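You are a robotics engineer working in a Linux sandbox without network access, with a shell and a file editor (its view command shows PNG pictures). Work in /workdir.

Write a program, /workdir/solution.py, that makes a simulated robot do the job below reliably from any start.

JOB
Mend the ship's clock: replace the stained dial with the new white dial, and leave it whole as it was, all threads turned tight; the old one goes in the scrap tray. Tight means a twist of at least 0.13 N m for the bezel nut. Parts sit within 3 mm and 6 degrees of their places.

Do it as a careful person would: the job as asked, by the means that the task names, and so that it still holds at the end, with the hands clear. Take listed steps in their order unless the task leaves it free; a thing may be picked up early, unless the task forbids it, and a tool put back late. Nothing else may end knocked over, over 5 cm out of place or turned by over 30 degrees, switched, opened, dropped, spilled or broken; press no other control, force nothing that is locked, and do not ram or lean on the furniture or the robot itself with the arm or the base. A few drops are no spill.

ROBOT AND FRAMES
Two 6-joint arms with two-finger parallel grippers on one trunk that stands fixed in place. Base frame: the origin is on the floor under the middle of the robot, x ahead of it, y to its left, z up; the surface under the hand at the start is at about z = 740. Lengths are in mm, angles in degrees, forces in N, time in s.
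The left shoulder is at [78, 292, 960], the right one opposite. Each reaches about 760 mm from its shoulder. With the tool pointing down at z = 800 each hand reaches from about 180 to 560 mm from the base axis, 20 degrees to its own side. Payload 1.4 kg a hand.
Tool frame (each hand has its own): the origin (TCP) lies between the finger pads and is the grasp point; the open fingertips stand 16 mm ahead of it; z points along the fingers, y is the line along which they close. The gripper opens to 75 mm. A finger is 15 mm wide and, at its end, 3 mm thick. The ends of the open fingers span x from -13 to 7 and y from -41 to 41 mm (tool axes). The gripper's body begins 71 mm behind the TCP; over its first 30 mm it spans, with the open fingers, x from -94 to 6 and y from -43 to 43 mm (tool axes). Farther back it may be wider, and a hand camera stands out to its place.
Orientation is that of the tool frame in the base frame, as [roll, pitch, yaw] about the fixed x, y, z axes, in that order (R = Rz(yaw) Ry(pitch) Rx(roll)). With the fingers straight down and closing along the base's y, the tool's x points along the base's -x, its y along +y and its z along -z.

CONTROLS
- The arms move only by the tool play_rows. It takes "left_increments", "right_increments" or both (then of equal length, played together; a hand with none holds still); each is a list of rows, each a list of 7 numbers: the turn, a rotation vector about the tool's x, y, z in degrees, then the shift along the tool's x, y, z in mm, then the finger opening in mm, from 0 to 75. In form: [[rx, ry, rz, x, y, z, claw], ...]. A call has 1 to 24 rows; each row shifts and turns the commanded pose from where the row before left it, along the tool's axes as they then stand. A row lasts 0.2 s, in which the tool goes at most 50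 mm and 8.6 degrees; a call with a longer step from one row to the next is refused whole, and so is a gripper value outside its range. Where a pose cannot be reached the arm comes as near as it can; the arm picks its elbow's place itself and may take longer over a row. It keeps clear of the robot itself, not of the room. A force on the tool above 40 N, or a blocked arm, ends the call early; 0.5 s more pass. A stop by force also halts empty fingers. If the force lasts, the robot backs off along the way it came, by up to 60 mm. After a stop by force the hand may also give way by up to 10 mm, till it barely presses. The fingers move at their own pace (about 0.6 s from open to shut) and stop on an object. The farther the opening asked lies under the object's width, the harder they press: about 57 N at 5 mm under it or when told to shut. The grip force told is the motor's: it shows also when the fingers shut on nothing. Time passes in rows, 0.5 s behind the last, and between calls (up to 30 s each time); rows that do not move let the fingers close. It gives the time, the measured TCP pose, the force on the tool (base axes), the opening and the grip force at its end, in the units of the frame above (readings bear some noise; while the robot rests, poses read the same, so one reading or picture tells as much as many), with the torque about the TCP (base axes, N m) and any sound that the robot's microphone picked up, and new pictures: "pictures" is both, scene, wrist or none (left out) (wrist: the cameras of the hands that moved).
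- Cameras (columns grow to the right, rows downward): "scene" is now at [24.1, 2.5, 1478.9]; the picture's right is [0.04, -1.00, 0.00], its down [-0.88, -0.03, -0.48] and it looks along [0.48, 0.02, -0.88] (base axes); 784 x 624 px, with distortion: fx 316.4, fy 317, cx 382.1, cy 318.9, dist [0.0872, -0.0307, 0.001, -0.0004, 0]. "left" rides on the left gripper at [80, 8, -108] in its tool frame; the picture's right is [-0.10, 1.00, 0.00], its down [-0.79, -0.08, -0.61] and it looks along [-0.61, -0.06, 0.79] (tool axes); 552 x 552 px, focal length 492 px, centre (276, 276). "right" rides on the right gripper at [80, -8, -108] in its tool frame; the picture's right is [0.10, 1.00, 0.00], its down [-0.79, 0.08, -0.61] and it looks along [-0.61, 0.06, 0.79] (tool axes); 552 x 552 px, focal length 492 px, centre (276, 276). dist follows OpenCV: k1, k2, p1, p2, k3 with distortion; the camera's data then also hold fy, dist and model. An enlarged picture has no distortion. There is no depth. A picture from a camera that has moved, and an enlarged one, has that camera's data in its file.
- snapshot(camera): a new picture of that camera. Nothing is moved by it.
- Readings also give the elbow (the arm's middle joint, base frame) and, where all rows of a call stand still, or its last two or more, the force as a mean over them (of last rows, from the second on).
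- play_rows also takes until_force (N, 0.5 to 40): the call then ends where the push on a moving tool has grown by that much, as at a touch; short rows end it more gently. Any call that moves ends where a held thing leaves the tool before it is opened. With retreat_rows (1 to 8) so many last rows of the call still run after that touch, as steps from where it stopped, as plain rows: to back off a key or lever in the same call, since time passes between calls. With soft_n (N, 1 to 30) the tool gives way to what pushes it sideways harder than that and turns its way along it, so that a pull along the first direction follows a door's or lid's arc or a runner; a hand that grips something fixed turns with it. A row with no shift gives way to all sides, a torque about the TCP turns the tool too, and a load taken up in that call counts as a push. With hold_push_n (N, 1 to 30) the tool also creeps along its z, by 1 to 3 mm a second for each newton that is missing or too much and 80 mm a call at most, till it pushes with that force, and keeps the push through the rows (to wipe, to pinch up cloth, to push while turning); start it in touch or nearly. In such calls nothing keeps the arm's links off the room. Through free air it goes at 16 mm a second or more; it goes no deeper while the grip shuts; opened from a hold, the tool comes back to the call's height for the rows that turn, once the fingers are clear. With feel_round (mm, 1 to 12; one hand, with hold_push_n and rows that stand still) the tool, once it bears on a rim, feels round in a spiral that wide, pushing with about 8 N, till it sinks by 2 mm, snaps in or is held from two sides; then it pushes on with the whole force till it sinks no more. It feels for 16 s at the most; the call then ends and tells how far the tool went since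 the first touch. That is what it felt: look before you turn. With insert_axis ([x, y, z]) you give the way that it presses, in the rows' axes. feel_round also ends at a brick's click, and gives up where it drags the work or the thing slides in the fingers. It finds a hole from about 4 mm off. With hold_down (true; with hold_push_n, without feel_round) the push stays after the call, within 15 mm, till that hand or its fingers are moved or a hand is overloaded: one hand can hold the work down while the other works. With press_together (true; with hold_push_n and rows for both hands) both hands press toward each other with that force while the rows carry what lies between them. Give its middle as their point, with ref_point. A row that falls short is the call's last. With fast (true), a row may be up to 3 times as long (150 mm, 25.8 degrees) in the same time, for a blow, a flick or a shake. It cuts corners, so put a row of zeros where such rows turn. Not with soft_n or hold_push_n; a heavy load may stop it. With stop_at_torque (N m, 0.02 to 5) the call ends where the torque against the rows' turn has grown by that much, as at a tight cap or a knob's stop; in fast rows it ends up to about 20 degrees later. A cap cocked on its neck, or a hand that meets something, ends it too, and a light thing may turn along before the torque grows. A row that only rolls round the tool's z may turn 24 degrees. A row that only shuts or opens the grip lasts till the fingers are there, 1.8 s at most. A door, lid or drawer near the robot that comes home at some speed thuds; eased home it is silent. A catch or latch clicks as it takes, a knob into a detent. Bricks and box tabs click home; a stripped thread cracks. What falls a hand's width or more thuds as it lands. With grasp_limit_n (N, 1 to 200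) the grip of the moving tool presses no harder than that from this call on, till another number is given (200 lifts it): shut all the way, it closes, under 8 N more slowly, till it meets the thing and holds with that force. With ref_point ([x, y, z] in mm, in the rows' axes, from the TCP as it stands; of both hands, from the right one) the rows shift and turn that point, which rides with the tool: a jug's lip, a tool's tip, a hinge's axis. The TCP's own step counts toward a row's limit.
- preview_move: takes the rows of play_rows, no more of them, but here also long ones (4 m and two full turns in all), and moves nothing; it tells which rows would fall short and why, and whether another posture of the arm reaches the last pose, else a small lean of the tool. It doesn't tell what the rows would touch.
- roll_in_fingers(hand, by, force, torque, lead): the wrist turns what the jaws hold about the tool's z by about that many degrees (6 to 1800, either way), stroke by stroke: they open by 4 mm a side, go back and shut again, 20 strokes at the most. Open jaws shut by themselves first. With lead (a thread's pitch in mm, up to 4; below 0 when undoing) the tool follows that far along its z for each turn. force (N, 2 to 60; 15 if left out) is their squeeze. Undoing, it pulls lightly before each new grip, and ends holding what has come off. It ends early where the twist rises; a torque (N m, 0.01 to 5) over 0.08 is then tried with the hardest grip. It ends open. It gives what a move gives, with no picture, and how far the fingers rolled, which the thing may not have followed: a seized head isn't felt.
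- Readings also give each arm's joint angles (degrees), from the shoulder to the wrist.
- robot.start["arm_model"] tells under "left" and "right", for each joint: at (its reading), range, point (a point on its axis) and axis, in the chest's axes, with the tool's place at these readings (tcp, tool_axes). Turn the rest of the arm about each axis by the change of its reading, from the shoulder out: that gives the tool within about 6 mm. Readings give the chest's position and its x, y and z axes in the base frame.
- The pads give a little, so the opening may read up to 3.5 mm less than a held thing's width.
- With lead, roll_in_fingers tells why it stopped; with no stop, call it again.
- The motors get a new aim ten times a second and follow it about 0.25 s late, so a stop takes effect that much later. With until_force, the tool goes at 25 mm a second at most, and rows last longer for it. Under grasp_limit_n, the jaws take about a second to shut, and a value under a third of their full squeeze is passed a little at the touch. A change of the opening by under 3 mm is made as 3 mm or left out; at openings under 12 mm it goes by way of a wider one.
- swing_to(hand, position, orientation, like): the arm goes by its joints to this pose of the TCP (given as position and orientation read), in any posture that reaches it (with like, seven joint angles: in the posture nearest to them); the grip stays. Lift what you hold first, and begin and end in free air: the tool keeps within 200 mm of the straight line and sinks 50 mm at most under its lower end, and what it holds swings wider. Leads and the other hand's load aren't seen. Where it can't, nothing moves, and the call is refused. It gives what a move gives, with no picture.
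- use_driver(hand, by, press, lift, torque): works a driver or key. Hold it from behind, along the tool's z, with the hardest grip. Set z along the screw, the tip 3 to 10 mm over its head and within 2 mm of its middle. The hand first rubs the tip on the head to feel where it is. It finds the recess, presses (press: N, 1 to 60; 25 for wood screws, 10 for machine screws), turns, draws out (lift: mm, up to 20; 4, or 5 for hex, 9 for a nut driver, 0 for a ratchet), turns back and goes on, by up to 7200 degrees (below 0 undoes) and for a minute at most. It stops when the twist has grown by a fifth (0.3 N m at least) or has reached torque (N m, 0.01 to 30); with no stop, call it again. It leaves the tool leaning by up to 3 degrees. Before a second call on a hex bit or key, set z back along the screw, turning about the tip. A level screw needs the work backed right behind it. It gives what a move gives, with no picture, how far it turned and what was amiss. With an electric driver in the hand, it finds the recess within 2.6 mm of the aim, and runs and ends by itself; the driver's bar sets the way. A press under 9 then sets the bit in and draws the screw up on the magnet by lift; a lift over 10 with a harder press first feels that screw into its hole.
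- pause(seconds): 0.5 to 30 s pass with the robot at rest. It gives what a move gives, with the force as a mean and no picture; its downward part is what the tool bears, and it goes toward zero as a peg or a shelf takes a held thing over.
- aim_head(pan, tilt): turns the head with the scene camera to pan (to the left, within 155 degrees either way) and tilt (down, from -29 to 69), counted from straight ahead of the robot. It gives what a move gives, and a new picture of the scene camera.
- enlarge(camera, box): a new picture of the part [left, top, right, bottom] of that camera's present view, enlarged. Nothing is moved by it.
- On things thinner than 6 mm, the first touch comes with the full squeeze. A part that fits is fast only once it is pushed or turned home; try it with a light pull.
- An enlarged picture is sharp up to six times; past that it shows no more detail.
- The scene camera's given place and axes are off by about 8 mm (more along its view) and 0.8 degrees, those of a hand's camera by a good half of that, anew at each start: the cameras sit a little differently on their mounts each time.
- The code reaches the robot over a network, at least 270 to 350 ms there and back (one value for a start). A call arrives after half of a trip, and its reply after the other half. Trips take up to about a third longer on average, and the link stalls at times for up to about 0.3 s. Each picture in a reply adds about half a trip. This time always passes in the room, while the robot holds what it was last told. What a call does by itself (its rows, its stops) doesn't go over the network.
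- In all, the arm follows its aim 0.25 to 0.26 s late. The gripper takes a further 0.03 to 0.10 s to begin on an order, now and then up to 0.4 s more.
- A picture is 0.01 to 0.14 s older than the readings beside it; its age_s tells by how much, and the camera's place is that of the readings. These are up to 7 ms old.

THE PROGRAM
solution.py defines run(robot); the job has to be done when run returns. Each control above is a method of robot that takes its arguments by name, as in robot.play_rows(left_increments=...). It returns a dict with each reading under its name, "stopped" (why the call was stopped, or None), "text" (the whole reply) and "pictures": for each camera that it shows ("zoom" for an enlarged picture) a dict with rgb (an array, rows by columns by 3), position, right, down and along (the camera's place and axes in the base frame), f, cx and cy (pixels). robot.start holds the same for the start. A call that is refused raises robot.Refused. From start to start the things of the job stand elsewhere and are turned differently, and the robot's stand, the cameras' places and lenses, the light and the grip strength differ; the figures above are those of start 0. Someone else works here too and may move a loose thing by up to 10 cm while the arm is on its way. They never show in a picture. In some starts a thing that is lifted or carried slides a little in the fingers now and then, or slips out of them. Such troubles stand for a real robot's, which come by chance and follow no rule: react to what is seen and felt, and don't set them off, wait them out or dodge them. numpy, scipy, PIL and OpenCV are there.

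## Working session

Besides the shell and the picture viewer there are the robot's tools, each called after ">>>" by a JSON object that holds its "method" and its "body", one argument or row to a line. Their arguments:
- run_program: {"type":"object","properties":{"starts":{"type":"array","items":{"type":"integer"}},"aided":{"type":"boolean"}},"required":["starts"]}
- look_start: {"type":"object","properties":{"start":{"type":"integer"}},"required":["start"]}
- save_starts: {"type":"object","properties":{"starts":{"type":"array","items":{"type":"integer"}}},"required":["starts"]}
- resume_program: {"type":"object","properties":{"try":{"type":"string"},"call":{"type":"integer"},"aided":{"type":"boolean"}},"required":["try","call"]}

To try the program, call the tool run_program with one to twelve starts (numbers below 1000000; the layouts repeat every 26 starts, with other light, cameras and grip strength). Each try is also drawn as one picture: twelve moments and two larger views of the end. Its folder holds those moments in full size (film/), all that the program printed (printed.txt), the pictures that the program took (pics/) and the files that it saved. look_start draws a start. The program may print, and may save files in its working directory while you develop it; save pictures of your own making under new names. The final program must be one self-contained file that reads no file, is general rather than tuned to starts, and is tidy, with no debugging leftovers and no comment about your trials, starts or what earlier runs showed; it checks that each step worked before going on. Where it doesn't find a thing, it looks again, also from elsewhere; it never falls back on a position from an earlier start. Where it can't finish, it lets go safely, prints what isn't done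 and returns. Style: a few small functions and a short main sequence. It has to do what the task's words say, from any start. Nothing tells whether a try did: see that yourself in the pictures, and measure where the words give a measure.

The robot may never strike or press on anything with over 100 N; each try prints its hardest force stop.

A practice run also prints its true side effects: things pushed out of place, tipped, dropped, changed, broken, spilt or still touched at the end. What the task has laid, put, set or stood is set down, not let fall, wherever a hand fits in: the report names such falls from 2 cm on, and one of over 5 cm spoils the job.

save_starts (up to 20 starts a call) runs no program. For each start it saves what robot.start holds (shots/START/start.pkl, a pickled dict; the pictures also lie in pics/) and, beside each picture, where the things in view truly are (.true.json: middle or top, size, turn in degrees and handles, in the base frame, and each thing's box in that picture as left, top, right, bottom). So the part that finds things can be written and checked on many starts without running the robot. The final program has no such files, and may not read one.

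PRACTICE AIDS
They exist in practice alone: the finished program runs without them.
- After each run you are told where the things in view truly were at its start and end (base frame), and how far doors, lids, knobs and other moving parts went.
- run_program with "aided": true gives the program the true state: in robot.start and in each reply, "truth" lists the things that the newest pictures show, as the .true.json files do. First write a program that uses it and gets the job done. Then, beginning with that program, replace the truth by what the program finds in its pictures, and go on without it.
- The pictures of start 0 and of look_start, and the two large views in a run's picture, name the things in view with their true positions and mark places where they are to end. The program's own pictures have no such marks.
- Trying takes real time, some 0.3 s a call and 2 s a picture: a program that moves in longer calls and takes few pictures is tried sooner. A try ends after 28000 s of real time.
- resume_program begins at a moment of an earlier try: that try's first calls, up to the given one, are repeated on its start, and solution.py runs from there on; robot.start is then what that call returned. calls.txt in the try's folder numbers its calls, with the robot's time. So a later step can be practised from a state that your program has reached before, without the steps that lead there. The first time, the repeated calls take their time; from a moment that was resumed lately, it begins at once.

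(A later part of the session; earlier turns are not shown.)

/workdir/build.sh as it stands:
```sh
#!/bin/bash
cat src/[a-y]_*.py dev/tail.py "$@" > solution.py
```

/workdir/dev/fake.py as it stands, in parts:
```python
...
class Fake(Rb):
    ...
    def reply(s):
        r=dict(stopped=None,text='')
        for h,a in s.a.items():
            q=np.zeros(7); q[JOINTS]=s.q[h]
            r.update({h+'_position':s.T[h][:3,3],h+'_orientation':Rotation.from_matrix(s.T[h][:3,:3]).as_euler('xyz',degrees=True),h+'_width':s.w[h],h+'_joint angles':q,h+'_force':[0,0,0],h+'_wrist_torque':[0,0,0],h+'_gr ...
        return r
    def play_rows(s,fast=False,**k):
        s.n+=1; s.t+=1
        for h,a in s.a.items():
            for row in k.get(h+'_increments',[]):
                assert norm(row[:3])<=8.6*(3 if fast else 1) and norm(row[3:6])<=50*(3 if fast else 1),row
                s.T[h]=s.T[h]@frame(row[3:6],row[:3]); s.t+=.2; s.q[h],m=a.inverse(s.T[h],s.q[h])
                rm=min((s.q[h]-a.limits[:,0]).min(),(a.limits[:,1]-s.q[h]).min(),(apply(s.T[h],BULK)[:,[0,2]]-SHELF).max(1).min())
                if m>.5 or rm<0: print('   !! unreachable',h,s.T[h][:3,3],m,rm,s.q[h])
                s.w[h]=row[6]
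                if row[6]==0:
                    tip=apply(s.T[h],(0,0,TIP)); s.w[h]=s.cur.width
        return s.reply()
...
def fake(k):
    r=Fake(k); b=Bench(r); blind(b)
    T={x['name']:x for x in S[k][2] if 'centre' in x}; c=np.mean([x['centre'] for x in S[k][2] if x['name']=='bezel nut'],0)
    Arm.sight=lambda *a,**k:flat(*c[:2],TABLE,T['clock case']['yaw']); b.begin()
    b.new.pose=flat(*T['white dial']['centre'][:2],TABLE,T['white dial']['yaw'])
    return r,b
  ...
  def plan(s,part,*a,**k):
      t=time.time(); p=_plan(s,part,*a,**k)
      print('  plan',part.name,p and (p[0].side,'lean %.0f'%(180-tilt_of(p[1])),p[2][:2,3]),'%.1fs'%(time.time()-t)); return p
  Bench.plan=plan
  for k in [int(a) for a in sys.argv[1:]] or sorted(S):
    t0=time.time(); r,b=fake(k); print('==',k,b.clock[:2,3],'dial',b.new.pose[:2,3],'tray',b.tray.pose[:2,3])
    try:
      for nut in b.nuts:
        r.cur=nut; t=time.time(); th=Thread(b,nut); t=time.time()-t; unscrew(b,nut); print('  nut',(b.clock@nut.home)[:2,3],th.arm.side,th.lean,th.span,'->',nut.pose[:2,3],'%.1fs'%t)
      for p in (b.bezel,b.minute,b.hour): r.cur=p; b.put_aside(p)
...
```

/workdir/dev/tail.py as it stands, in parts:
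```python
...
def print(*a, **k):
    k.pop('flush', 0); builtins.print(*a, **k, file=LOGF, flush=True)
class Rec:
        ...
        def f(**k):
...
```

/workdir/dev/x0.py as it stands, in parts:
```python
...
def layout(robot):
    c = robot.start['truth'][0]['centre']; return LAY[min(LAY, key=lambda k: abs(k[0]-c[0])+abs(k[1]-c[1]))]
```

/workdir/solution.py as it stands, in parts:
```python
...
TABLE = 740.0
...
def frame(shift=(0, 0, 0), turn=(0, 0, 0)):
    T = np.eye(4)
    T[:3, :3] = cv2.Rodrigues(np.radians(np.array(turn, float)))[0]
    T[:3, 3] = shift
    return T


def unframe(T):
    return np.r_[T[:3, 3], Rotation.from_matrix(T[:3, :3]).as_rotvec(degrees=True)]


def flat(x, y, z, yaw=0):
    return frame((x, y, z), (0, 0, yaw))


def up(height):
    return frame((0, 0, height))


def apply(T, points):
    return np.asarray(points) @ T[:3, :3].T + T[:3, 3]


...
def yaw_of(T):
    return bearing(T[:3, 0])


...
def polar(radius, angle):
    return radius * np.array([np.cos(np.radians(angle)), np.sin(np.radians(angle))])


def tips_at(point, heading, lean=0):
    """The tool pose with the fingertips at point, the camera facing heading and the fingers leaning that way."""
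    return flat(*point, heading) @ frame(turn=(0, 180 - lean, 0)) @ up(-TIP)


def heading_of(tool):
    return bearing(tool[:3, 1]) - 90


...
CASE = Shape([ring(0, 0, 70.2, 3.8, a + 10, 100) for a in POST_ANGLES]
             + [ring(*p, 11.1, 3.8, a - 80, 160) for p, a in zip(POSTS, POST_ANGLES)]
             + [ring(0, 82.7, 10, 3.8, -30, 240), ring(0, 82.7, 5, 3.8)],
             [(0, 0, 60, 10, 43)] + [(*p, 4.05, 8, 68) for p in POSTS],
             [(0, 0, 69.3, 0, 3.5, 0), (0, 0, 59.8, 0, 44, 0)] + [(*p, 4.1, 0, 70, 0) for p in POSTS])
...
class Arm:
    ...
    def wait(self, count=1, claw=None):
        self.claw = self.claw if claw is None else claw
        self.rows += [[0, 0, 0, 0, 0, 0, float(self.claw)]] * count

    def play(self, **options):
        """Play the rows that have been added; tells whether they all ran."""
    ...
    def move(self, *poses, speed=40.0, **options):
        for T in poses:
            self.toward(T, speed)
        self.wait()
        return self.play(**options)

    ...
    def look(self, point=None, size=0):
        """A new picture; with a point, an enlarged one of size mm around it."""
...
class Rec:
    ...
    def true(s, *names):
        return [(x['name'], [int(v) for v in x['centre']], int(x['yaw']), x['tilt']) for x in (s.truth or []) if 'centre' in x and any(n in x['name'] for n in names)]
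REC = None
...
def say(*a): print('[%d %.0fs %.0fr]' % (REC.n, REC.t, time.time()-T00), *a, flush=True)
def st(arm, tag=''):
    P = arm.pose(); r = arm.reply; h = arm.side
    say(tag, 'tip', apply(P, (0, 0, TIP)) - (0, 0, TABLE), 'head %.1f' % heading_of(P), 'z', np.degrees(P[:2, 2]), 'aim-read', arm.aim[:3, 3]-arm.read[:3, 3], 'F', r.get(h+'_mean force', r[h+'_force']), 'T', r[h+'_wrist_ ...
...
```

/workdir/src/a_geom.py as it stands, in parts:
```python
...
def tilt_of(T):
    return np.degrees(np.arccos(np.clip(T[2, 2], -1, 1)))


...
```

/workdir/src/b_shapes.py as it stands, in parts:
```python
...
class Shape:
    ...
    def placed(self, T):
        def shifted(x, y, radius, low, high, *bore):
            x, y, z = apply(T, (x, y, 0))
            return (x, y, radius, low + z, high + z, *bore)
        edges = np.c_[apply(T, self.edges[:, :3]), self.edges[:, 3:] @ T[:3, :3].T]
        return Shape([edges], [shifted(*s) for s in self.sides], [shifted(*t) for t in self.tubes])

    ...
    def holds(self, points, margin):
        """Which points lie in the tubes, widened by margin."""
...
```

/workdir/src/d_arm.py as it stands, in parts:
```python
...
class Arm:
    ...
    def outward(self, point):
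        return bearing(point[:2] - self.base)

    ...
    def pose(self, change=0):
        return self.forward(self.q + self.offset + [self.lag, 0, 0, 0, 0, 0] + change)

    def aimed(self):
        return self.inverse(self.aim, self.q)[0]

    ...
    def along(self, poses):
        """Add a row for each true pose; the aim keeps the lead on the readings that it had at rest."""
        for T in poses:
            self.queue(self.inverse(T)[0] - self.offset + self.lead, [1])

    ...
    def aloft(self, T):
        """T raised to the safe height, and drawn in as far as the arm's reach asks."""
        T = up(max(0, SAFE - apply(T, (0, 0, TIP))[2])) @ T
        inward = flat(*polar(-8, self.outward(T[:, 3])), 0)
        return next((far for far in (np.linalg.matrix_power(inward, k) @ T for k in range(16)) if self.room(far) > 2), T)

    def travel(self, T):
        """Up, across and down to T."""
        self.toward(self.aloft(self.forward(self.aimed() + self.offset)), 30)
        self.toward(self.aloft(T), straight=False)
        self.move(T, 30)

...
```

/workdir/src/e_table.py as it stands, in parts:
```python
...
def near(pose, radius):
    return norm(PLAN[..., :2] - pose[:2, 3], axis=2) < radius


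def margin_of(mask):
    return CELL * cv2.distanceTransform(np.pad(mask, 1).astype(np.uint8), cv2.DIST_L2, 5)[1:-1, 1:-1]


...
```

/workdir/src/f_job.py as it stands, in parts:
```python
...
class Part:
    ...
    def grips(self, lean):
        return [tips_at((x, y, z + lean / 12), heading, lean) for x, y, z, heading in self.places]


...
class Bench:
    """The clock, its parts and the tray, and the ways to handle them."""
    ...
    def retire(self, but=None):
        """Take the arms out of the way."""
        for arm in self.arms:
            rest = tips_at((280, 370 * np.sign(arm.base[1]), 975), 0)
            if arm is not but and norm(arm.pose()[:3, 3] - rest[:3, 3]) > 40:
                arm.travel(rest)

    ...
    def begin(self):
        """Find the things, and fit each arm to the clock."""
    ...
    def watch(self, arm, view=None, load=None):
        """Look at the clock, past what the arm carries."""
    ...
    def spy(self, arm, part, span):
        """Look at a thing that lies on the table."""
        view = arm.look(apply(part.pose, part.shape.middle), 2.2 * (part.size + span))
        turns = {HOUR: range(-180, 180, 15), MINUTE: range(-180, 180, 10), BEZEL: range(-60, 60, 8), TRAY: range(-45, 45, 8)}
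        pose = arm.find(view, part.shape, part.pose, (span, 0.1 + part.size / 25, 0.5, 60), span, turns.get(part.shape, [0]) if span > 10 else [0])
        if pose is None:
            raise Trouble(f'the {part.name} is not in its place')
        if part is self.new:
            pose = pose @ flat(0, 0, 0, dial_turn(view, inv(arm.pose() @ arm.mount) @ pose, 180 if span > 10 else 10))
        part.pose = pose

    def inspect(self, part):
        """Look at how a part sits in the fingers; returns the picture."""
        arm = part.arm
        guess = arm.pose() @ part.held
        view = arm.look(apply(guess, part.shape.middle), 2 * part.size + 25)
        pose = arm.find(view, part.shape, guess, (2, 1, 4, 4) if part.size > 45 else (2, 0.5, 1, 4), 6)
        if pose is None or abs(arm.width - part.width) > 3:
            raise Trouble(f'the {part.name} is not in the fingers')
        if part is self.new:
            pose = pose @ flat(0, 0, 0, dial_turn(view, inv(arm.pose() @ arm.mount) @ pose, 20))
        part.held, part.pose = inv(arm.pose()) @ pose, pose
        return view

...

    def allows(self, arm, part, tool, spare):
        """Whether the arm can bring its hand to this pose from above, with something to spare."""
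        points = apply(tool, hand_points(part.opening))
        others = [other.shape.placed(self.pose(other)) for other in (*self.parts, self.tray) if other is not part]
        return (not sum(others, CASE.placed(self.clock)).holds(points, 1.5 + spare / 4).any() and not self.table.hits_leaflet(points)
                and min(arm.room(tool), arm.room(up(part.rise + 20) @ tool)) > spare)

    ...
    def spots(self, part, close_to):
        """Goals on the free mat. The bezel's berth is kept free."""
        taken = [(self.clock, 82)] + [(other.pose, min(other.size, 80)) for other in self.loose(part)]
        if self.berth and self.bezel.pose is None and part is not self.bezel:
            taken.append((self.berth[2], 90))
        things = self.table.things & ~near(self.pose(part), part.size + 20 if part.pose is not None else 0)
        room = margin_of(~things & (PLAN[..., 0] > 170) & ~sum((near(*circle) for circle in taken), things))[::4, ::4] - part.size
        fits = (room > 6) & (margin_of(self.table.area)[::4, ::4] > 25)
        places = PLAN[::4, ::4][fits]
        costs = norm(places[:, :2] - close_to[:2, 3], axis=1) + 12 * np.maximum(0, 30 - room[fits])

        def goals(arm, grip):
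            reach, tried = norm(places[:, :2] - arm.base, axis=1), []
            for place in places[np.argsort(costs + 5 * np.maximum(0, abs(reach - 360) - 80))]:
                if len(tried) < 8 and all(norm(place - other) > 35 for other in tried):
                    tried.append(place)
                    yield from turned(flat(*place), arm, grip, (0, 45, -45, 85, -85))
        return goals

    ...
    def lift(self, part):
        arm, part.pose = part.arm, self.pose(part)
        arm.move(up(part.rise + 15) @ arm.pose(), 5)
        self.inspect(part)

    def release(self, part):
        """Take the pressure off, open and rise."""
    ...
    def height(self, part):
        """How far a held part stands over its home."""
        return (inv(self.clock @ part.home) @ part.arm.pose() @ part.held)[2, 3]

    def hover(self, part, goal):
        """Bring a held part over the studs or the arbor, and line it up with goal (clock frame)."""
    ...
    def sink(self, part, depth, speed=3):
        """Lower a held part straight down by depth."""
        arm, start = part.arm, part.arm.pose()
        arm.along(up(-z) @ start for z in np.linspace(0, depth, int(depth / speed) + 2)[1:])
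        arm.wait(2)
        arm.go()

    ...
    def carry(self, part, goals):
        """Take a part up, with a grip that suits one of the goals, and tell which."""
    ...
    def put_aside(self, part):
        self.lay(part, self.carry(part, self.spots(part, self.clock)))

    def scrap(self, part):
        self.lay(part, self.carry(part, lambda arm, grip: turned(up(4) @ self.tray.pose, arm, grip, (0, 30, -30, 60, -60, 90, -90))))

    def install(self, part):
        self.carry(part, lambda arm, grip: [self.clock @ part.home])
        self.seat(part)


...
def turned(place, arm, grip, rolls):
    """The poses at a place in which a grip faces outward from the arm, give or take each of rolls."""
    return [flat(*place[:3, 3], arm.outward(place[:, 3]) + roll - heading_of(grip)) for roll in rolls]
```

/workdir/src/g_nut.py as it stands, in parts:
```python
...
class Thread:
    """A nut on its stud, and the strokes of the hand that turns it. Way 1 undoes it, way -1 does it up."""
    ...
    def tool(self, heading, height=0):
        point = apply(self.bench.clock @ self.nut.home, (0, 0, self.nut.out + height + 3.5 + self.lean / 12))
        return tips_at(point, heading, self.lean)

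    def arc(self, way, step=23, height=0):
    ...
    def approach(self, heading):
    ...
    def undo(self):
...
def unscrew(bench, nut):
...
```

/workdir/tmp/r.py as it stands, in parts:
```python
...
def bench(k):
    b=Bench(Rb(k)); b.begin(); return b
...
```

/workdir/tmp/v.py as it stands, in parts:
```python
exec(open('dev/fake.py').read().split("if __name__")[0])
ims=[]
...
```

```bash
cd /workdir && sed -i 's/return self.inverse(self.aim, self.q)\[0\]/return self.inverse(self.aim)[0]/' src/d_arm.py && python3 - <<'E'
s=open('dev/fake.py').read()
s=s.replace("if m>.5 or rm<0: print('   !! unreachable',h,s.T[h][:3,3],m,rm,s.q[h])","if (m>.5 or rm<0) and getattr(s,'w0',0)!=s.n: s.w0=s.n; print('   !! unreachable',h,s.T[h][:3,3].round(),'%.1f %.1f'%(m,rm),s.q[h].round())")
s=s.replace("print('  plan',part.name,p and (p[0].side,'lean %.0f'%(180-tilt_of(p[1])),p[2][:2,3]),'%.1fs'%(time.time()-t)); return p","print(part.name[:4],p and '%s%.0f(%d,%d)'%(p[0].side[0],180-tilt_of(p[1]),*p[2][:2,3]),end='; '); return p")
s=s.replace("print('  nut',(b.clock@nut.home)[:2,3],th.arm.side,th.lean,th.span,'->',nut.pose[:2,3],'%.1fs'%t)","print('nut',th.arm.side[0],th.lean,int(th.span),end='; ')")
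s=s.replace("print('==',k,b.clock[:2,3],'dial',b.new.pose[:2,3],'tray',b.tray.pose[:2,3])","print('==',k,end=' ')")
open('dev/fake.py','w').write(s)
E
(python3 dev/fake.py 0 1 2 3 4 5 6 7 8 9 10 > tmp/f1.txt 2>&1 &  python3 dev/fake.py 11 12 13 14 16 17 18 19 20 21 22 > tmp/f2.txt 2>&1; wait); cat tmp/f1.txt tmp/f2.txt | cut -c1-330 | head -40
```

```text
beze l0(374,254); == 0 nut l 0 224; nut l 0 224; nut l 0 224; beze l0(374,254); minu l0(294,-106); hour l0(510,222); stai r0(472,-226); whit l16(374,79); hour l0(374,79); minu l0(374,79); beze l0(374,79);   calls 221 pics 78 sim 703 cpu 12
beze l0(334,190); == 1 nut r 20 128; nut l 15 160; nut l 0 224; beze l0(334,190); minu l8(294,-2); hour l0(278,-98); stai r0(417,-141); whit l0(481,67); hour l0(481,67); minu l8(481,67); beze l0(481,67);   calls 257 pics 83 sim 758 cpu 36
beze l0(446,278); == 2 nut l 6 224; nut l 0 224; nut l 0 224; beze l0(446,278); minu l0(262,-90); hour l0(246,86); stai r0(426,-181); whit l0(385,73); hour l0(385,73); minu l0(385,73); beze l0(385,73);   calls 223 pics 78 sim 703 cpu 12
beze l0(542,182); == 3 nut l 6 224; nut l 0 224; nut r 0 224; beze l0(542,182); minu l0(494,334); hour l0(342,342); stai r0(525,-184); whit l0(386,40); hour l0(386,40); minu l0(386,40); beze l0(386,40);   calls 225 pics 78 sim 717 cpu 12
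beze r0(318,-178); == 4 nut r 0 224; nut l 0 224; nut l 0 224; beze r0(318,-178); minu r0(350,-322); hour r0(502,-98); stai r0(477,-230); whit l0(320,-6); hour r0(320,-6); minu r0(320,-6); beze r0(320,-6);   calls 224 pics 78 sim 711 cpu 10
beze None; == 5 nut r 0 224; nut l 0 224; nut l 0 224; beze None;   TROUBLE no grip serves for the bezel
  calls 125 pics 29 sim 472 cpu 10
beze l0(462,142); == 6 nut l 0 224; nut l 0 224; nut l 0 60; beze l0(462,142); minu l0(342,262); hour r0(270,-82); stai r0(426,-241); whit l0(267,101); hour r0(267,101); minu l0(267,101); beze l0(267,101);   calls 300 pics 89 sim 823 cpu 18
beze r0(286,134); == 7 nut r 0 224; nut l 0 224; nut r 0 224; beze r0(286,134); minu r0(246,-138); hour r0(238,14); stai r0(424,-235); whit l0(356,-37); hour r0(356,-37); minu r0(356,-37); beze l0(356,-37);   calls 225 pics 78 sim 710 cpu 10
beze l0(286,-66); == 8 nut l 0 224; nut l 0 224; nut l 0 224; beze l0(286,-66); minu l0(462,310); hour l0(270,198); stai r0(426,-181); whit l0(368,94); hour l0(368,94); minu l0(368,94); beze l0(368,94);   calls 225 pics 78 sim 705 cpu 11
beze l0(326,222); == 9 nut l 10 224; nut l 0 224; nut r 0 224; beze l0(326,222); minu l0(270,-74); hour l0(470,198); stai r0(424,-175); whit l0(402,44); hour l0(402,44); minu l0(402,44); beze l0(402,44);   calls 228 pics 78 sim 719 cpu 15
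beze l0(334,246); == 10 nut l 0 224; nut l 0 224; nut l 0 224; beze l0(334,246); minu l0(478,278); hour l0(286,-98); stai r0(473,-223); whit l0(361,73); hour l0(361,73); minu l0(361,73); beze l0(361,73);   calls 221 pics 78 sim 703 cpu 10
beze l0(286,238); == 11 nut l 0 224; nut l 0 224; nut l 0 224; beze l0(294,238); minu l0(486,166); hour l0(238,-106); stai r0(428,-183); whit l0(313,53); hour l0(313,53); minu l0(313,53); beze l0(313,53);   calls 221 pics 78 sim 699 cpu 10
beze l0(406,262); == 12 nut l 10 192; nut l 0 224; nut l 0 224; beze l0(398,262); minu l0(342,-106); hour l0(310,70); stai r0(517,-178); whit l0(434,72); hour l0(434,72); minu l0(434,72); beze l0(434,72);   calls 228 pics 79 sim 712 cpu 20
beze l0(286,134); == 13 nut r 15 160; nut l 0 224; nut l 0 224; beze l0(286,134); minu l0(294,-74); hour l0(494,222); stai r0(430,-182); whit l0(447,46); hour l0(447,46); minu l0(447,46); beze l0(447,46);   calls 237 pics 80 sim 728 cpu 21
beze l0(414,190); == 14 nut l 0 224; nut l 0 224; nut l 0 80; beze l0(414,190); minu l0(342,326); hour r0(294,-146); stai r0(424,-182); whit l0(265,42); hour r0(265,42); minu l0(265,42); beze l0(265,42);   calls 274 pics 86 sim 786 cpu 17
beze l0(374,214); == 16 nut l 26 112; nut l 10 224; nut l 0 224; beze l0(374,214); minu l8(342,-98); hour l0(502,198); stai r24(523,-176); whit l0(488,72); hour l0(488,72); minu l8(488,72); beze l0(488,72);   calls 249 pics 82 sim 738 cpu 34
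beze l0(374,230); == 17 nut l 6 224; nut l 26 128; nut l 0 224; beze l0(374,230); minu l0(342,-58); hour l8(510,230); stai r24(521,-175); whit l0(485,83); hour l8(485,83); minu l0(485,83); beze l0(485,83);   calls 242 pics 81 sim 731 cpu 32
beze l0(326,-42); == 18 nut l 0 224; nut l 0 224; nut l 0 224; beze l0(326,-42); minu l0(502,270); hour l0(294,166); stai r0(466,-171); whit l0(429,117); hour l0(429,117); minu l0(429,117); beze l0(429,117);   calls 223 pics 78 sim 711 cpu 12
beze l0(398,222); == 19 nut r 0 224; nut l 0 224; nut l 0 224; beze l0(398,222); minu l0(486,342); hour l0(502,134); stai r0(523,-180); whit l0(394,24); hour l0(394,24); minu l0(394,24); beze l0(394,24);   calls 224 pics 78 sim 712 cpu 10
beze l0(318,-66); == 20 nut l 10 224; nut l 0 224; nut l 0 224; beze l0(318,-66); minu l0(502,222); hour l0(318,222); stai r0(473,-227); whit l0(433,68); hour l0(433,68); minu l0(433,68); beze r0(433,68);   calls 224 pics 78 sim 706 cpu 16
beze l0(422,198); == 21 nut r 6 224; nut l 10 224; nut l 0 224; beze l0(422,198); minu r0(278,-66); hour l0(262,38); stai r0(427,-228); whit l16(447,9); hour l0(447,9); minu r0(447,9); beze l0(447,9);   calls 227 pics 78 sim 723 cpu 19
beze l0(286,214); == 22 nut r 0 224; nut l 0 224; nut l 0 224; beze l0(294,214); minu l0(486,182); hour l0(246,-98); stai r0(427,-178); whit l0(364,47); hour l0(364,47); minu l0(364,47); beze l0(364,47);   calls 224 pics 78 sim 706 cpu 10
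```

```bash
cd /workdir && python3 - <<'E'
s=open('src/f_job.py').read()
s=s.replace('''        room = margin_of(~things & (PLAN[..., 0] > 170) & ~sum((near(*circle) for circle in taken), things))[::4, ::4] - part.size
        fits = (room > 6) & (margin_of(self.table.area)[::4, ::4] > 25)
''','''        room = margin_of((PLAN[..., 0] > 170) & ~sum((near(*circle) for circle in taken), things))[::4, ::4] - part.size
        fits = (room > min(6, 68 - part.size)) & (margin_of(self.table.area)[::4, ::4] > 25)
''')
s=s.replace('''                    yield from turned(flat(*place), arm, grip, (0, 45, -45, 85, -85))
''','''                    for goal in turned(flat(*place), arm, grip, (0, 45, -45, 85, -85)):
                        edges = apply(goal, part.shape.edges[:, :3])
                        if edges[:, 0].min() > 175 and not self.obstacles(part).holds(edges, 8).any():
                            yield goal
''')
s=s.replace('''    def allows(self, arm, part, tool, spare):''','''    def obstacles(self, part):
        others = [other.shape.placed(self.pose(other)) for other in (*self.parts, self.tray) if other is not part]
        return sum(others, CASE.placed(self.clock))

    def allows(self, arm, part, tool, spare):''')
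s=s.replace('''        others = [other.shape.placed(self.pose(other)) for other in (*self.parts, self.tray) if other is not part]
        return (not sum(others, CASE.placed(self.clock)).holds(points''','''        return (not self.obstacles(part).holds(points''')
s=s.replace('''    def inspect(self, part):''','''    def visit(self, part, span=30):
        """Look at a thing on the table from above, with the nearer arm."""
        arm = min(self.arms, key=lambda arm: norm(arm.base - part.pose[:2, 3]))
        self.retire(arm)
        out, arm.claw = arm.outward(part.pose[:, 3]), 75
        arm.travel(arm.aloft(tips_at((*(part.pose[:2, 3] - polar(40, out)), SAFE), out, 10)))
        self.spy(arm, part, span)

    def inspect(self, part):''')
s=s.replace('''        self.carry(part, lambda arm, grip: [self.clock @ part.home])
''','''        if part is self.new:
            self.visit(part)
        self.carry(part, lambda arm, grip: [self.clock @ part.home])
''')
open('src/f_job.py','w').write(s)

s=open('src/g_nut.py').read()
s=s.replace('''        point = apply(self.bench.clock @ self.nut.home, (0, 0, self.nut.out + height + 3.5 + self.lean / 12))
        return tips_at(point, heading, self.lean)
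''','''        nut = self.nut
        grip = inv(nut.held) if nut.arm else nut.grips(self.lean)[0]
        return flat(*apply(self.bench.clock @ nut.home, (0, 0, nut.out + height)), heading - heading_of(grip)) @ grip
''')
open('src/g_nut.py','w').write(s)
E
cat > dev/x2.py <<'E'
def tr(*n): say(REC.true(*n))
def trace(cls, *names):
    for name in names:
        def wrapf(f, name=name):
            def g(self, *a, **k):
                r = f(self, *a, **k)
                part = next((x for x in a if isinstance(x, Part)), getattr(self, 'nut', None))
                arm = next((x for x in a if isinstance(x, Arm)), None) or getattr(self, 'arm', None) or (part and part.arm)
                tag = name + ' ' + (part.name if part else '')
                if part and part.arm: tag += ' held%s h=%.1f' % (unframe(part.arm.pose() @ part.held @ inv(B.pose(part) if part.pose is None else B.clock @ part.home))[3:5], B.height(part))
                st(arm, tag) if arm else say(tag)
                return r
            return g
        setattr(cls, name, wrapf(getattr(cls, name)))
trace(Bench, 'take', 'lift', 'release', 'hover', 'sink', 'feel', 'spy')
trace(Thread, 'approach', 'comes_off')
def torque_test(b, limits):
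    nut = max(b.nuts, key=lambda n: -abs(norm(b.pose(n)[:2, 3]-b.arms[0].base)-330)); th = Thread(b, nut); arm = th.arm; h0, h1 = th.ends; say(th.lean, th.ends)
    th.approach(h0); arm.look(); tr('nut', 'case'); h = h0
    arm.grip(0)
    for k in range(8):
        h += 3; arm.along([th.tool(h)]); arm.wait(2); arm.go(); r = arm.reply
        say('undo %.1f' % (heading_of(arm.pose())-h0), 'aim', h-h0, r[arm.side+'_wrist_torque'][2], [x[2] for x in REC.true('nut')])
    for F, stop, step in limits:
        arm.along(th.tool(x) for x in np.arange(h+20, h0+150, 20)); h = h0+150; arm.along([th.tool(h)]); arm.wait(); arm.go(fast=True)
        arm.wait(1, 30); arm.along(th.tool(x) for x in (h+20, h+40, h+60)); h += 60; arm.go(fast=True)
        arm.grip(0, grasp_limit_n=F); st(arm, 'F=%d' % F); tr('nut')
        arm.along(th.tool(x) for x in np.arange(h-step, h0, -step)[:24]); ok = arm.play(stop_at_torque=stop, fast=step > 8); st(arm, 'stop %s %s' % (ok, arm.reply['stopped'])); tr('nut', 'case')
        h = heading_of(arm.pose()); hs = h
        for k in range(8):
            h -= 3; arm.along([th.tool(h)]); arm.wait(2); arm.go(); r = arm.reply
            say('more %.1f' % (heading_of(arm.pose())-hs), 'aim %.0f' % (h-hs), r[arm.side+'_wrist_torque'][2], arm.width, [x[2] for x in REC.true('nut', 'case')])
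            if abs(r[arm.side+'_wrist_torque'][2]) > 0.6: break
        arm.wait(1, 30); arm.along(th.tool(x) for x in np.linspace(h, h0, 8)); h = h0; arm.go(fast=True); b.watch(arm)
        if (F, stop, step) != limits[-1]: arm.grip(0, grasp_limit_n=200)
    arm.move(up(30) @ arm.pose())
def carry_test(b):
    for k in range(3):
        b.visit(b.new); tr('white'); say(unframe(b.new.pose))
        b.put_aside(b.new); tr('white'); say(unframe(b.new.pose))
        b.visit(b.tray); tr('tray'); say(unframe(b.tray.pose))
def nut_test(b):
    nut = max(b.nuts, key=lambda n: -abs(norm(b.pose(n)[:2, 3]-b.arms[0].base)-330)); th = Thread(b, nut); arm = th.arm; h0, h1 = th.ends; say(th.lean, th.ends)
    th.undo(); say('off at', nut.out); tr('nut'); nut.out = 10; b.lift(nut); arm.look(apply(b.clock @ nut.home, (0, 0, 10)), 50)
    for dx, dy, turn in ((0, 0, 30), (1.5, 0, 60), (0, 2.5, 120), (-1, -1, 200), (0, 0, 0)):
        goal = inv(b.clock) @ th.tool(h1, -10) @ nut.held
        goal = frame(nut.home[:3, 3] + (dx, dy, 0), (0, 0, yaw_of(goal)))
        arm.move(b.clock @ up(24) @ goal @ inv(nut.held), 5)
        b.hover(nut, goal); b.sink(nut, 12); tr('nut'); arm.look(apply(b.clock @ nut.home, (0, 0, 10)), 50)
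        if turn == 0: break
        P0 = arm.pose(); axis = P0 @ nut.held; about = lambda a, z: flat(*axis[:3, 3]+(0, 0, z), a) @ inv(flat(*axis[:3, 3])) @ P0
        arm.along(about(-a, -8) for a in np.linspace(0, turn, turn//15+1)[1:]); arm.wait(); arm.go(fast=True); st(arm, 'turned %d h=%.1f' % (turn, b.height(nut))); tr('nut')
        arm.along(about(-turn, z) for z in (0, 5, 10, 13, 13)); arm.go(); st(arm, 'pulled h=%.1f' % b.height(nut)); tr('nut')
        arm.along(about(-a, 13) for a in np.linspace(turn, 0, turn//15+1)[1:]); arm.wait(); arm.go(fast=True); st(arm, 'undone h=%.1f' % b.height(nut)); tr('nut')
        if b.height(nut) < 13: say('stuck on'); break
    b.release(nut); arm.look(); tr('nut')
def whole(b):
    for nut in b.nuts: unscrew(b, nut); tr('nut'); say('out', nut.out)
    def shots(tag):
        arm = min(b.arms, key=lambda a: norm(a.base-b.clock[:2, 3])); b.retire(arm); out = arm.outward(b.clock[:, 3]); arm.claw = 75
        for turn in (-70, 0, 70):
            arm.travel(tips_at((*(b.clock[:2, 3]-polar(15, out+turn)), TABLE+105), out+turn, 0))
            try: b.watch(arm)
            except Trouble as e: say('TROUBLE', e)
            arm.look(apply(b.clock, (0, 0, 50)), 45); say('shot', tag)
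    shots('bezel')
    b.put_aside(b.bezel); tr('bezel'); shots('minute')
    b.put_aside(b.minute); tr('hand'); shots('hour')
    b.put_aside(b.hour); tr('hand'); shots('dial')
    b.scrap(b.old); tr('dial'); shots('bare')
    for p in (b.new, b.hour, b.minute, b.bezel): b.install(p); tr('white', 'hand', 'glazed')
def main(robot):
    global B
    L = layout(robot); b = B = Bench(robot); b.begin(); say('begun', unframe(b.clock), [a.offset for a in b.arms]); tr('case', 'white')
    if L in (0, 8, 11): whole(b)
    elif L == 22: nut_test(b)
    elif L == 23: torque_test(b, [(10, .2, 8), (18, .2, 8), (30, .15, 8)])
    elif L == 10: torque_test(b, [(14, .12, 20), (22, .25, 4)])
    else: carry_test(b)
E
./build.sh dev/x0.py dev/x2.py && python3 -c "import ast;ast.parse(open('solution.py').read())" && python3 dev/fake.py 5 | cut -c1-400
```

```text
beze r0(270,102); == 5 nut r 0 224; nut l 0 224; nut l 0 224; beze r0(270,102); minu r0(278,-194); hour r0(470,-114); stai r0(423,-227); whit l0(362,-26); hour r0(362,-26); minu r0(362,-26); beze r0(362,-26);   calls 224 pics 79 sim 704 cpu 11
```

>>> {"method": "run_program", "body": {
  "starts": [23,10,1,3,4,21],
  "aided": true
}}

```text
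start 23: the program ran to its end; ended at 144 s after 74 calls; force stops 0; side effects: none; picture: runs/015_start23/film.png
truly, at the start (base frame, mm): clock case middle [353.0, 31.0, 783.0], turned -122.0 degrees; white dial middle [440.0, 262.0, 745.0], turned 176.0 degrees; glazed bezel middle [340.0, 39.0, 800.0], turned -122.0 degrees; hour hand middle [358.0, 39.0, 792.0], turned -122.0 degrees; minute hand middle [347.0, 18.0, 800.0], turned -122.0 degrees; bezel nut middle [346.0, -37.0, 822.0], turned -122.0 degrees; bezel nut middle [411.0, 67.0, 822.0], turned -122.0 degrees; bezel nut middle [288.0, 72.0, 822.0], turned -122.0 degrees; stained dial middle [350.0, 33.0, 789.0], turned -122.0 degrees; scrap tray top [480.0, -182.0, 744.0], turned -90.0 degrees; scrap tray middle [480.0, -182.0, 748.0], turned -90.0 degrees; ship clock leaflet middle [708.0, 44.0, 873.0], turned -87.0 degrees
truly, at the end (base frame, mm): clock case middle [353.0, 31.0, 783.0], turned -122.0 degrees; white dial middle [440.0, 262.0, 745.0], turned 176.0 degrees; glazed bezel middle [340.0, 39.0, 800.0], turned -122.0 degrees; hour hand middle [358.0, 39.0, 792.0], turned -122.0 degrees; minute hand middle [347.0, 18.0, 800.0], turned -122.0 degrees; bezel nut middle [346.0, -37.0, 822.0], turned -122.0 degrees; bezel nut middle [411.0, 67.0, 822.0], turned -122.0 degrees; bezel nut middle [288.0, 72.0, 822.0], turned -140.0 degrees; stained dial middle [350.0, 33.0, 789.0], turned -122.0 degrees; scrap tray top [480.0, -182.0, 744.0], turned -90.0 degrees; scrap tray middle [480.0, -182.0, 748.0], turned -90.0 degrees; ship clock leaflet middle [708.0, 44.0, 873.0], turned -87.0 degrees
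calls 74 sim 143.9 real 897

start 10: the program ran to its end; ended at 111 s after 59 calls; force stops 0; side effects: none; picture: runs/015_start10/film.png
truly, at the start (base frame, mm): clock case middle [367.0, 73.0, 783.0], turned -91.0 degrees; white dial middle [581.0, 212.0, 745.0], turned -98.0 degrees; glazed bezel middle [352.0, 73.0, 800.0], turned -91.0 degrees; hour hand middle [367.0, 82.0, 792.0], turned -91.0 degrees; minute hand middle [369.0, 58.0, 800.0], turned -91.0 degrees; bezel nut middle [396.0, 11.0, 822.0], turned -91.0 degrees; bezel nut middle [398.0, 134.0, 822.0], turned -91.0 degrees; bezel nut middle [290.0, 74.0, 822.0], turned -91.0 degrees; stained dial middle [363.0, 73.0, 789.0], turned -91.0 degrees; scrap tray top [480.0, -232.0, 744.0], turned -90.0 degrees; scrap tray middle [480.0, -232.0, 748.0], turned -90.0 degrees; red lock knob middle [338.0, 472.0, 746.0], turned -90.0 degrees; steel clamp nut middle [280.0, 472.0, 747.0], turned -90.0 degrees; rest saddle middle [417.0, 474.0, 759.0], turned -90.0 degrees; tailstock middle [508.0, 469.0, 780.0], turned -90.0 degrees; tail runner middle [350.0, 582.0, 766.0], turned -90.0 degrees
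truly, at the end (base frame, mm): clock case middle [367.0, 73.0, 783.0], turned -91.0 degrees; white dial middle [581.0, 212.0, 745.0], turned -98.0 degrees; glazed bezel middle [352.0, 73.0, 800.0], turned -91.0 degrees; hour hand middle [367.0, 82.0, 792.0], turned -91.0 degrees; minute hand middle [369.0, 58.0, 800.0], turned -91.0 degrees; bezel nut middle [396.0, 11.0, 822.0], turned -91.0 degrees; bezel nut middle [398.0, 134.0, 822.0], turned -91.0 degrees; bezel nut middle [290.0, 74.0, 823.0], turned -59.0 degrees; stained dial middle [363.0, 73.0, 789.0], turned -91.0 degrees; scrap tray top [480.0, -232.0, 744.0], turned -90.0 degrees; scrap tray middle [480.0, -232.0, 748.0], turned -90.0 degrees; rest saddle middle [417.0, 474.0, 759.0], turned -90.0 degrees; ship clock leaflet middle [710.0, -96.0, 873.0], turned -99.0 degrees
calls 59 sim 110.5 real 730

start 1: the program ran to its end; ended at 69 s after 34 calls; force stops 0; side effects: none; picture: runs/015_start1/film.png
truly, at the start (base frame, mm): clock case middle [487.0, 65.0, 783.0], turned -110.0 degrees; white dial middle [491.0, 292.0, 745.0], turned -86.0 degrees; glazed bezel middle [472.0, 70.0, 800.0], turned -110.0 degrees; hour hand middle [490.0, 73.0, 792.0], turned -110.0 degrees; minute hand middle [484.0, 51.0, 800.0], turned -110.0 degrees; bezel nut middle [494.0, -3.0, 822.0], turned -110.0 degrees; bezel nut middle [536.0, 113.0, 822.0], turned -110.0 degrees; bezel nut middle [415.0, 91.0, 822.0], turned -110.0 degrees; stained dial middle [483.0, 66.0, 789.0], turned -110.0 degrees; scrap tray top [419.0, -141.0, 744.0], turned -83.0 degrees; steel clamp nut middle [280.0, 472.0, 747.0], turned -90.0 degrees; tail runner middle [350.0, 582.0, 766.0], turned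 -90.0 degrees; red lock knob middle [338.0, 472.0, 746.0], turned -90.0 degrees; rest saddle middle [417.0, 474.0, 759.0], turned -90.0 degrees; black drill chuck middle [278.0, 687.0, 766.0], turned 10.0 degrees; scrap tray middle [419.0, -141.0, 748.0], turned -83.0 degrees
truly, at the end (base frame, mm): clock case middle [487.0, 65.0, 783.0], turned -110.0 degrees; white dial middle [329.0, 10.0, 745.0], turned -126.0 degrees; glazed bezel middle [472.0, 70.0, 800.0], turned -110.0 degrees; hour hand middle [490.0, 73.0, 792.0], turned -110.0 degrees; minute hand middle [484.0, 51.0, 800.0], turned -110.0 degrees; bezel nut middle [494.0, -3.0, 822.0], turned -110.0 degrees; bezel nut middle [536.0, 113.0, 822.0], turned -110.0 degrees; bezel nut middle [415.0, 91.0, 822.0], turned -110.0 degrees; stained dial middle [483.0, 66.0, 789.0], turned -110.0 degrees; scrap tray top [419.0, -141.0, 744.0], turned -83.0 degrees; scrap tray middle [419.0, -141.0, 748.0], turned -83.0 degrees; steel clamp nut middle [280.0, 472.0, 747.0], turned -90.0 degrees; red lock knob middle [338.0, 472.0, 746.0], turned -90.0 degrees; rest saddle middle [417.0, 474.0, 759.0], turned -90.0 degrees; tail runner middle [350.0, 582.0, 766.0], turned -90.0 degrees; tailstock middle [508.0, 469.0, 780.0], turned -90.0 degrees
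.py", line 709, in visit
    self.spy(arm, part, span)
    ~~~~~~~~^^^^^^^^^^^^^^^^^
  File "solution.py", line 1066, in g
    r = f(self, *a, **k)
  File "solution.py", line 698, in spy
    raise Trouble(f'the {part.name} is not in its place')
<run_path>.Trouble: the scrap tray is not in its place

calls 34 sim 68.0 real 219

start 3: the program ran to its end; ended at 68 s after 34 calls; force stops 0; side effects: none; picture: runs/015_start3/film.png
truly, at the start (base frame, mm): clock case middle [390.0, 44.0, 783.0], turned -43.0 degrees; white dial middle [395.0, 244.0, 745.0], turned 92.0 degrees; glazed bezel middle [380.0, 33.0, 800.0], turned -43.0 degrees; hour hand middle [384.0, 50.0, 792.0], turned -43.0 degrees; minute hand middle [402.0, 36.0, 800.0], turned -43.0 degrees; bezel nut middle [456.0, 24.0, 822.0], turned -43.0 degrees; bezel nut middle [366.0, 108.0, 822.0], turned -43.0 degrees; bezel nut middle [338.0, -12.0, 822.0], turned -43.0 degrees; stained dial middle [388.0, 41.0, 789.0], turned -43.0 degrees; scrap tray top [530.0, -182.0, 744.0], turned -90.0 degrees; scrap tray middle [530.0, -182.0, 748.0], turned -90.0 degrees
truly, at the end (base frame, mm): clock case middle [390.0, 44.0, 783.0], turned -43.0 degrees; white dial middle [351.0, 208.0, 745.0], turned 137.0 degrees; glazed bezel middle [380.0, 33.0, 800.0], turned -43.0 degrees; hour hand middle [384.0, 50.0, 792.0], turned -43.0 degrees; minute hand middle [402.0, 36.0, 800.0], turned -43.0 degrees; bezel nut middle [456.0, 24.0, 822.0], turned -43.0 degrees; bezel nut middle [366.0, 108.0, 822.0], turned -43.0 degrees; bezel nut middle [338.0, -12.0, 822.0], turned -43.0 degrees; stained dial middle [388.0, 41.0, 789.0], turned -43.0 degrees; scrap tray top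 [530.0, -182.0, 744.0], turned -90.0 degrees; scrap tray middle [530.0, -182.0, 748.0], turned -90.0 degrees; steel clamp nut middle [330.0, 522.0, 747.0], turned -90.0 degrees; red lock knob middle [388.0, 522.0, 746.0], turned -90.0 degrees; rest saddle middle [467.0, 524.0, 759.0], turned -90.0 degrees; tail runner middle [400.0, 632.0, 766.0], turned -90.0 degrees; ship clock leaflet middle [763.0, 82.0, 873.0], turned -102.0 degrees
.py", line 709, in visit
    self.spy(arm, part, span)
    ~~~~~~~~^^^^^^^^^^^^^^^^^
  File "solution.py", line 1066, in g
    r = f(self, *a, **k)
  File "solution.py", line 698, in spy
    raise Trouble(f'the {part.name} is not in its place')
<run_path>.Trouble: the scrap tray is not in its place

calls 34 sim 67.7 real 221

start 4: the program ran to its end; ended at 107 s after 56 calls; force stops 0; side effects: none; picture: runs/015_start4/film.png
truly, at the start (base frame, mm): clock case middle [324.0, -9.0, 783.0], turned -130.0 degrees; white dial middle [431.0, 179.0, 745.0], turned -179.0 degrees; glazed bezel middle [313.0, 0.0, 800.0], turned -130.0 degrees; hour hand middle [330.0, -3.0, 792.0], turned -130.0 degrees; minute hand middle [317.0, -22.0, 800.0], turned -130.0 degrees; bezel nut middle [308.0, -76.0, 822.0], turned -130.0 degrees; bezel nut middle [387.0, 18.0, 822.0], turned -130.0 degrees; bezel nut middle [266.0, 40.0, 822.0], turned -130.0 degrees; stained dial middle [322.0, -7.0, 789.0], turned -130.0 degrees; scrap tray top [480.0, -232.0, 744.0], turned -90.0 degrees; scrap tray middle [480.0, -232.0, 748.0], turned -90.0 degrees
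truly, at the end (base frame, mm): clock case middle [324.0, -9.0, 783.0], turned -130.0 degrees; white dial middle [314.0, 159.0, 745.0], turned 151.0 degrees; glazed bezel middle [313.0, 0.0, 800.0], turned -130.0 degrees; hour hand middle [330.0, -3.0, 792.0], turned -130.0 degrees; minute hand middle [317.0, -22.0, 800.0], turned -130.0 degrees; bezel nut middle [308.0, -76.0, 822.0], turned -130.0 degrees; bezel nut middle [387.0, 18.0, 822.0], turned -130.0 degrees; bezel nut middle [266.0, 40.0, 822.0], turned -130.0 degrees; stained dial middle [322.0, -7.0, 789.0], turned -130.0 degrees; scrap tray top [480.0, -232.0, 744.0], turned -90.0 degrees; scrap tray middle [480.0, -232.0, 748.0], turned -90.0 degrees; steel clamp nut middle [280.0, 472.0, 747.0], turned -90.0 degrees; red lock knob middle [338.0, 472.0, 746.0], turned -90.0 degrees; rest saddle middle [417.0, 474.0, 759.0], turned -90.0 degrees; tail runner middle [350.0, 582.0, 766.0], turned -90.0 degrees; tailstock middle [508.0, 469.0, 780.0], turned -90.0 degrees
.py", line 709, in visit
    self.spy(arm, part, span)
    ~~~~~~~~^^^^^^^^^^^^^^^^^
  File "solution.py", line 1066, in g
    r = f(self, *a, **k)
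  File "solution.py", line 698, in spy
    raise Trouble(f'the {part.name} is not in its place')
<run_path>.Trouble: the scrap tray is not in its place

calls 56 sim 105.9 real 352

start 21: the program ran to its end; ended at 36 s after 17 calls; force stops 0; side effects: none; picture: runs/015_start21/film.png
truly, at the start (base frame, mm): clock case middle [452.0, 8.0, 783.0], turned -100.0 degrees; white dial middle [241.0, 155.0, 745.0], turned -107.0 degrees; glazed bezel middle [437.0, 11.0, 800.0], turned -100.0 degrees; hour hand middle [454.0, 17.0, 792.0], turned -100.0 degrees; minute hand middle [452.0, -7.0, 800.0], turned -100.0 degrees; bezel nut middle [471.0, -58.0, 822.0], turned -100.0 degrees; bezel nut middle [493.0, 63.0, 822.0], turned -100.0 degrees; bezel nut middle [377.0, 22.0, 822.0], turned -100.0 degrees; stained dial middle [449.0, 9.0, 789.0], turned -100.0 degrees; scrap tray top [430.0, -232.0, 744.0], turned -90.0 degrees; scrap tray middle [430.0, -232.0, 748.0], turned -90.0 degrees; red lock knob middle [288.0, 472.0, 746.0], turned -90.0 degrees; rest saddle middle [367.0, 474.0, 759.0], turned -90.0 degrees; steel clamp nut middle [230.0, 472.0, 747.0], turned -90.0 degrees; ship clock leaflet middle [704.0, 29.0, 873.0], turned -87.0 degrees; tailstock middle [458.0, 469.0, 780.0], turned -90.0 degrees
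truly, at the end (base frame, mm): clock case middle [452.0, 8.0, 783.0], turned -100.0 degrees; white dial middle [241.0, 155.0, 745.0], turned -107.0 degrees; glazed bezel middle [437.0, 11.0, 800.0], turned -100.0 degrees; hour hand middle [454.0, 17.0, 792.0], turned -100.0 degrees; minute hand middle [452.0, -7.0, 800.0], turned -100.0 degrees; bezel nut middle [471.0, -58.0, 822.0], turned -100.0 degrees; bezel nut middle [493.0, 63.0, 822.0], turned -100.0 degrees; bezel nut middle [377.0, 22.0, 822.0], turned -100.0 degrees; stained dial middle [449.0, 9.0, 789.0], turned -100.0 degrees; scrap tray top [430.0, -232.0, 744.0], turned -90.0 degrees; red lock knob middle [288.0, 472.0, 746.0], turned -90.0 degrees; steel clamp nut middle [230.0, 472.0, 747.0], turned -90.0 degrees; rest saddle middle [367.0, 474.0, 759.0], turned -90.0 degrees; scrap tray middle [430.0, -232.0, 748.0], turned -90.0 degrees
 part, span)
                                              ~~~~~~~~^^^^^^^^^^^^^^^^^
  File "solution.py", line 1066, in g
    r = f(self, *a, **k)
  File "solution.py", line 698, in spy
    raise Trouble(f'the {part.name} is not in its place')
<run_path>.Trouble: the white dial is not in its place

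calls 17 sim 35.6 real 101
```

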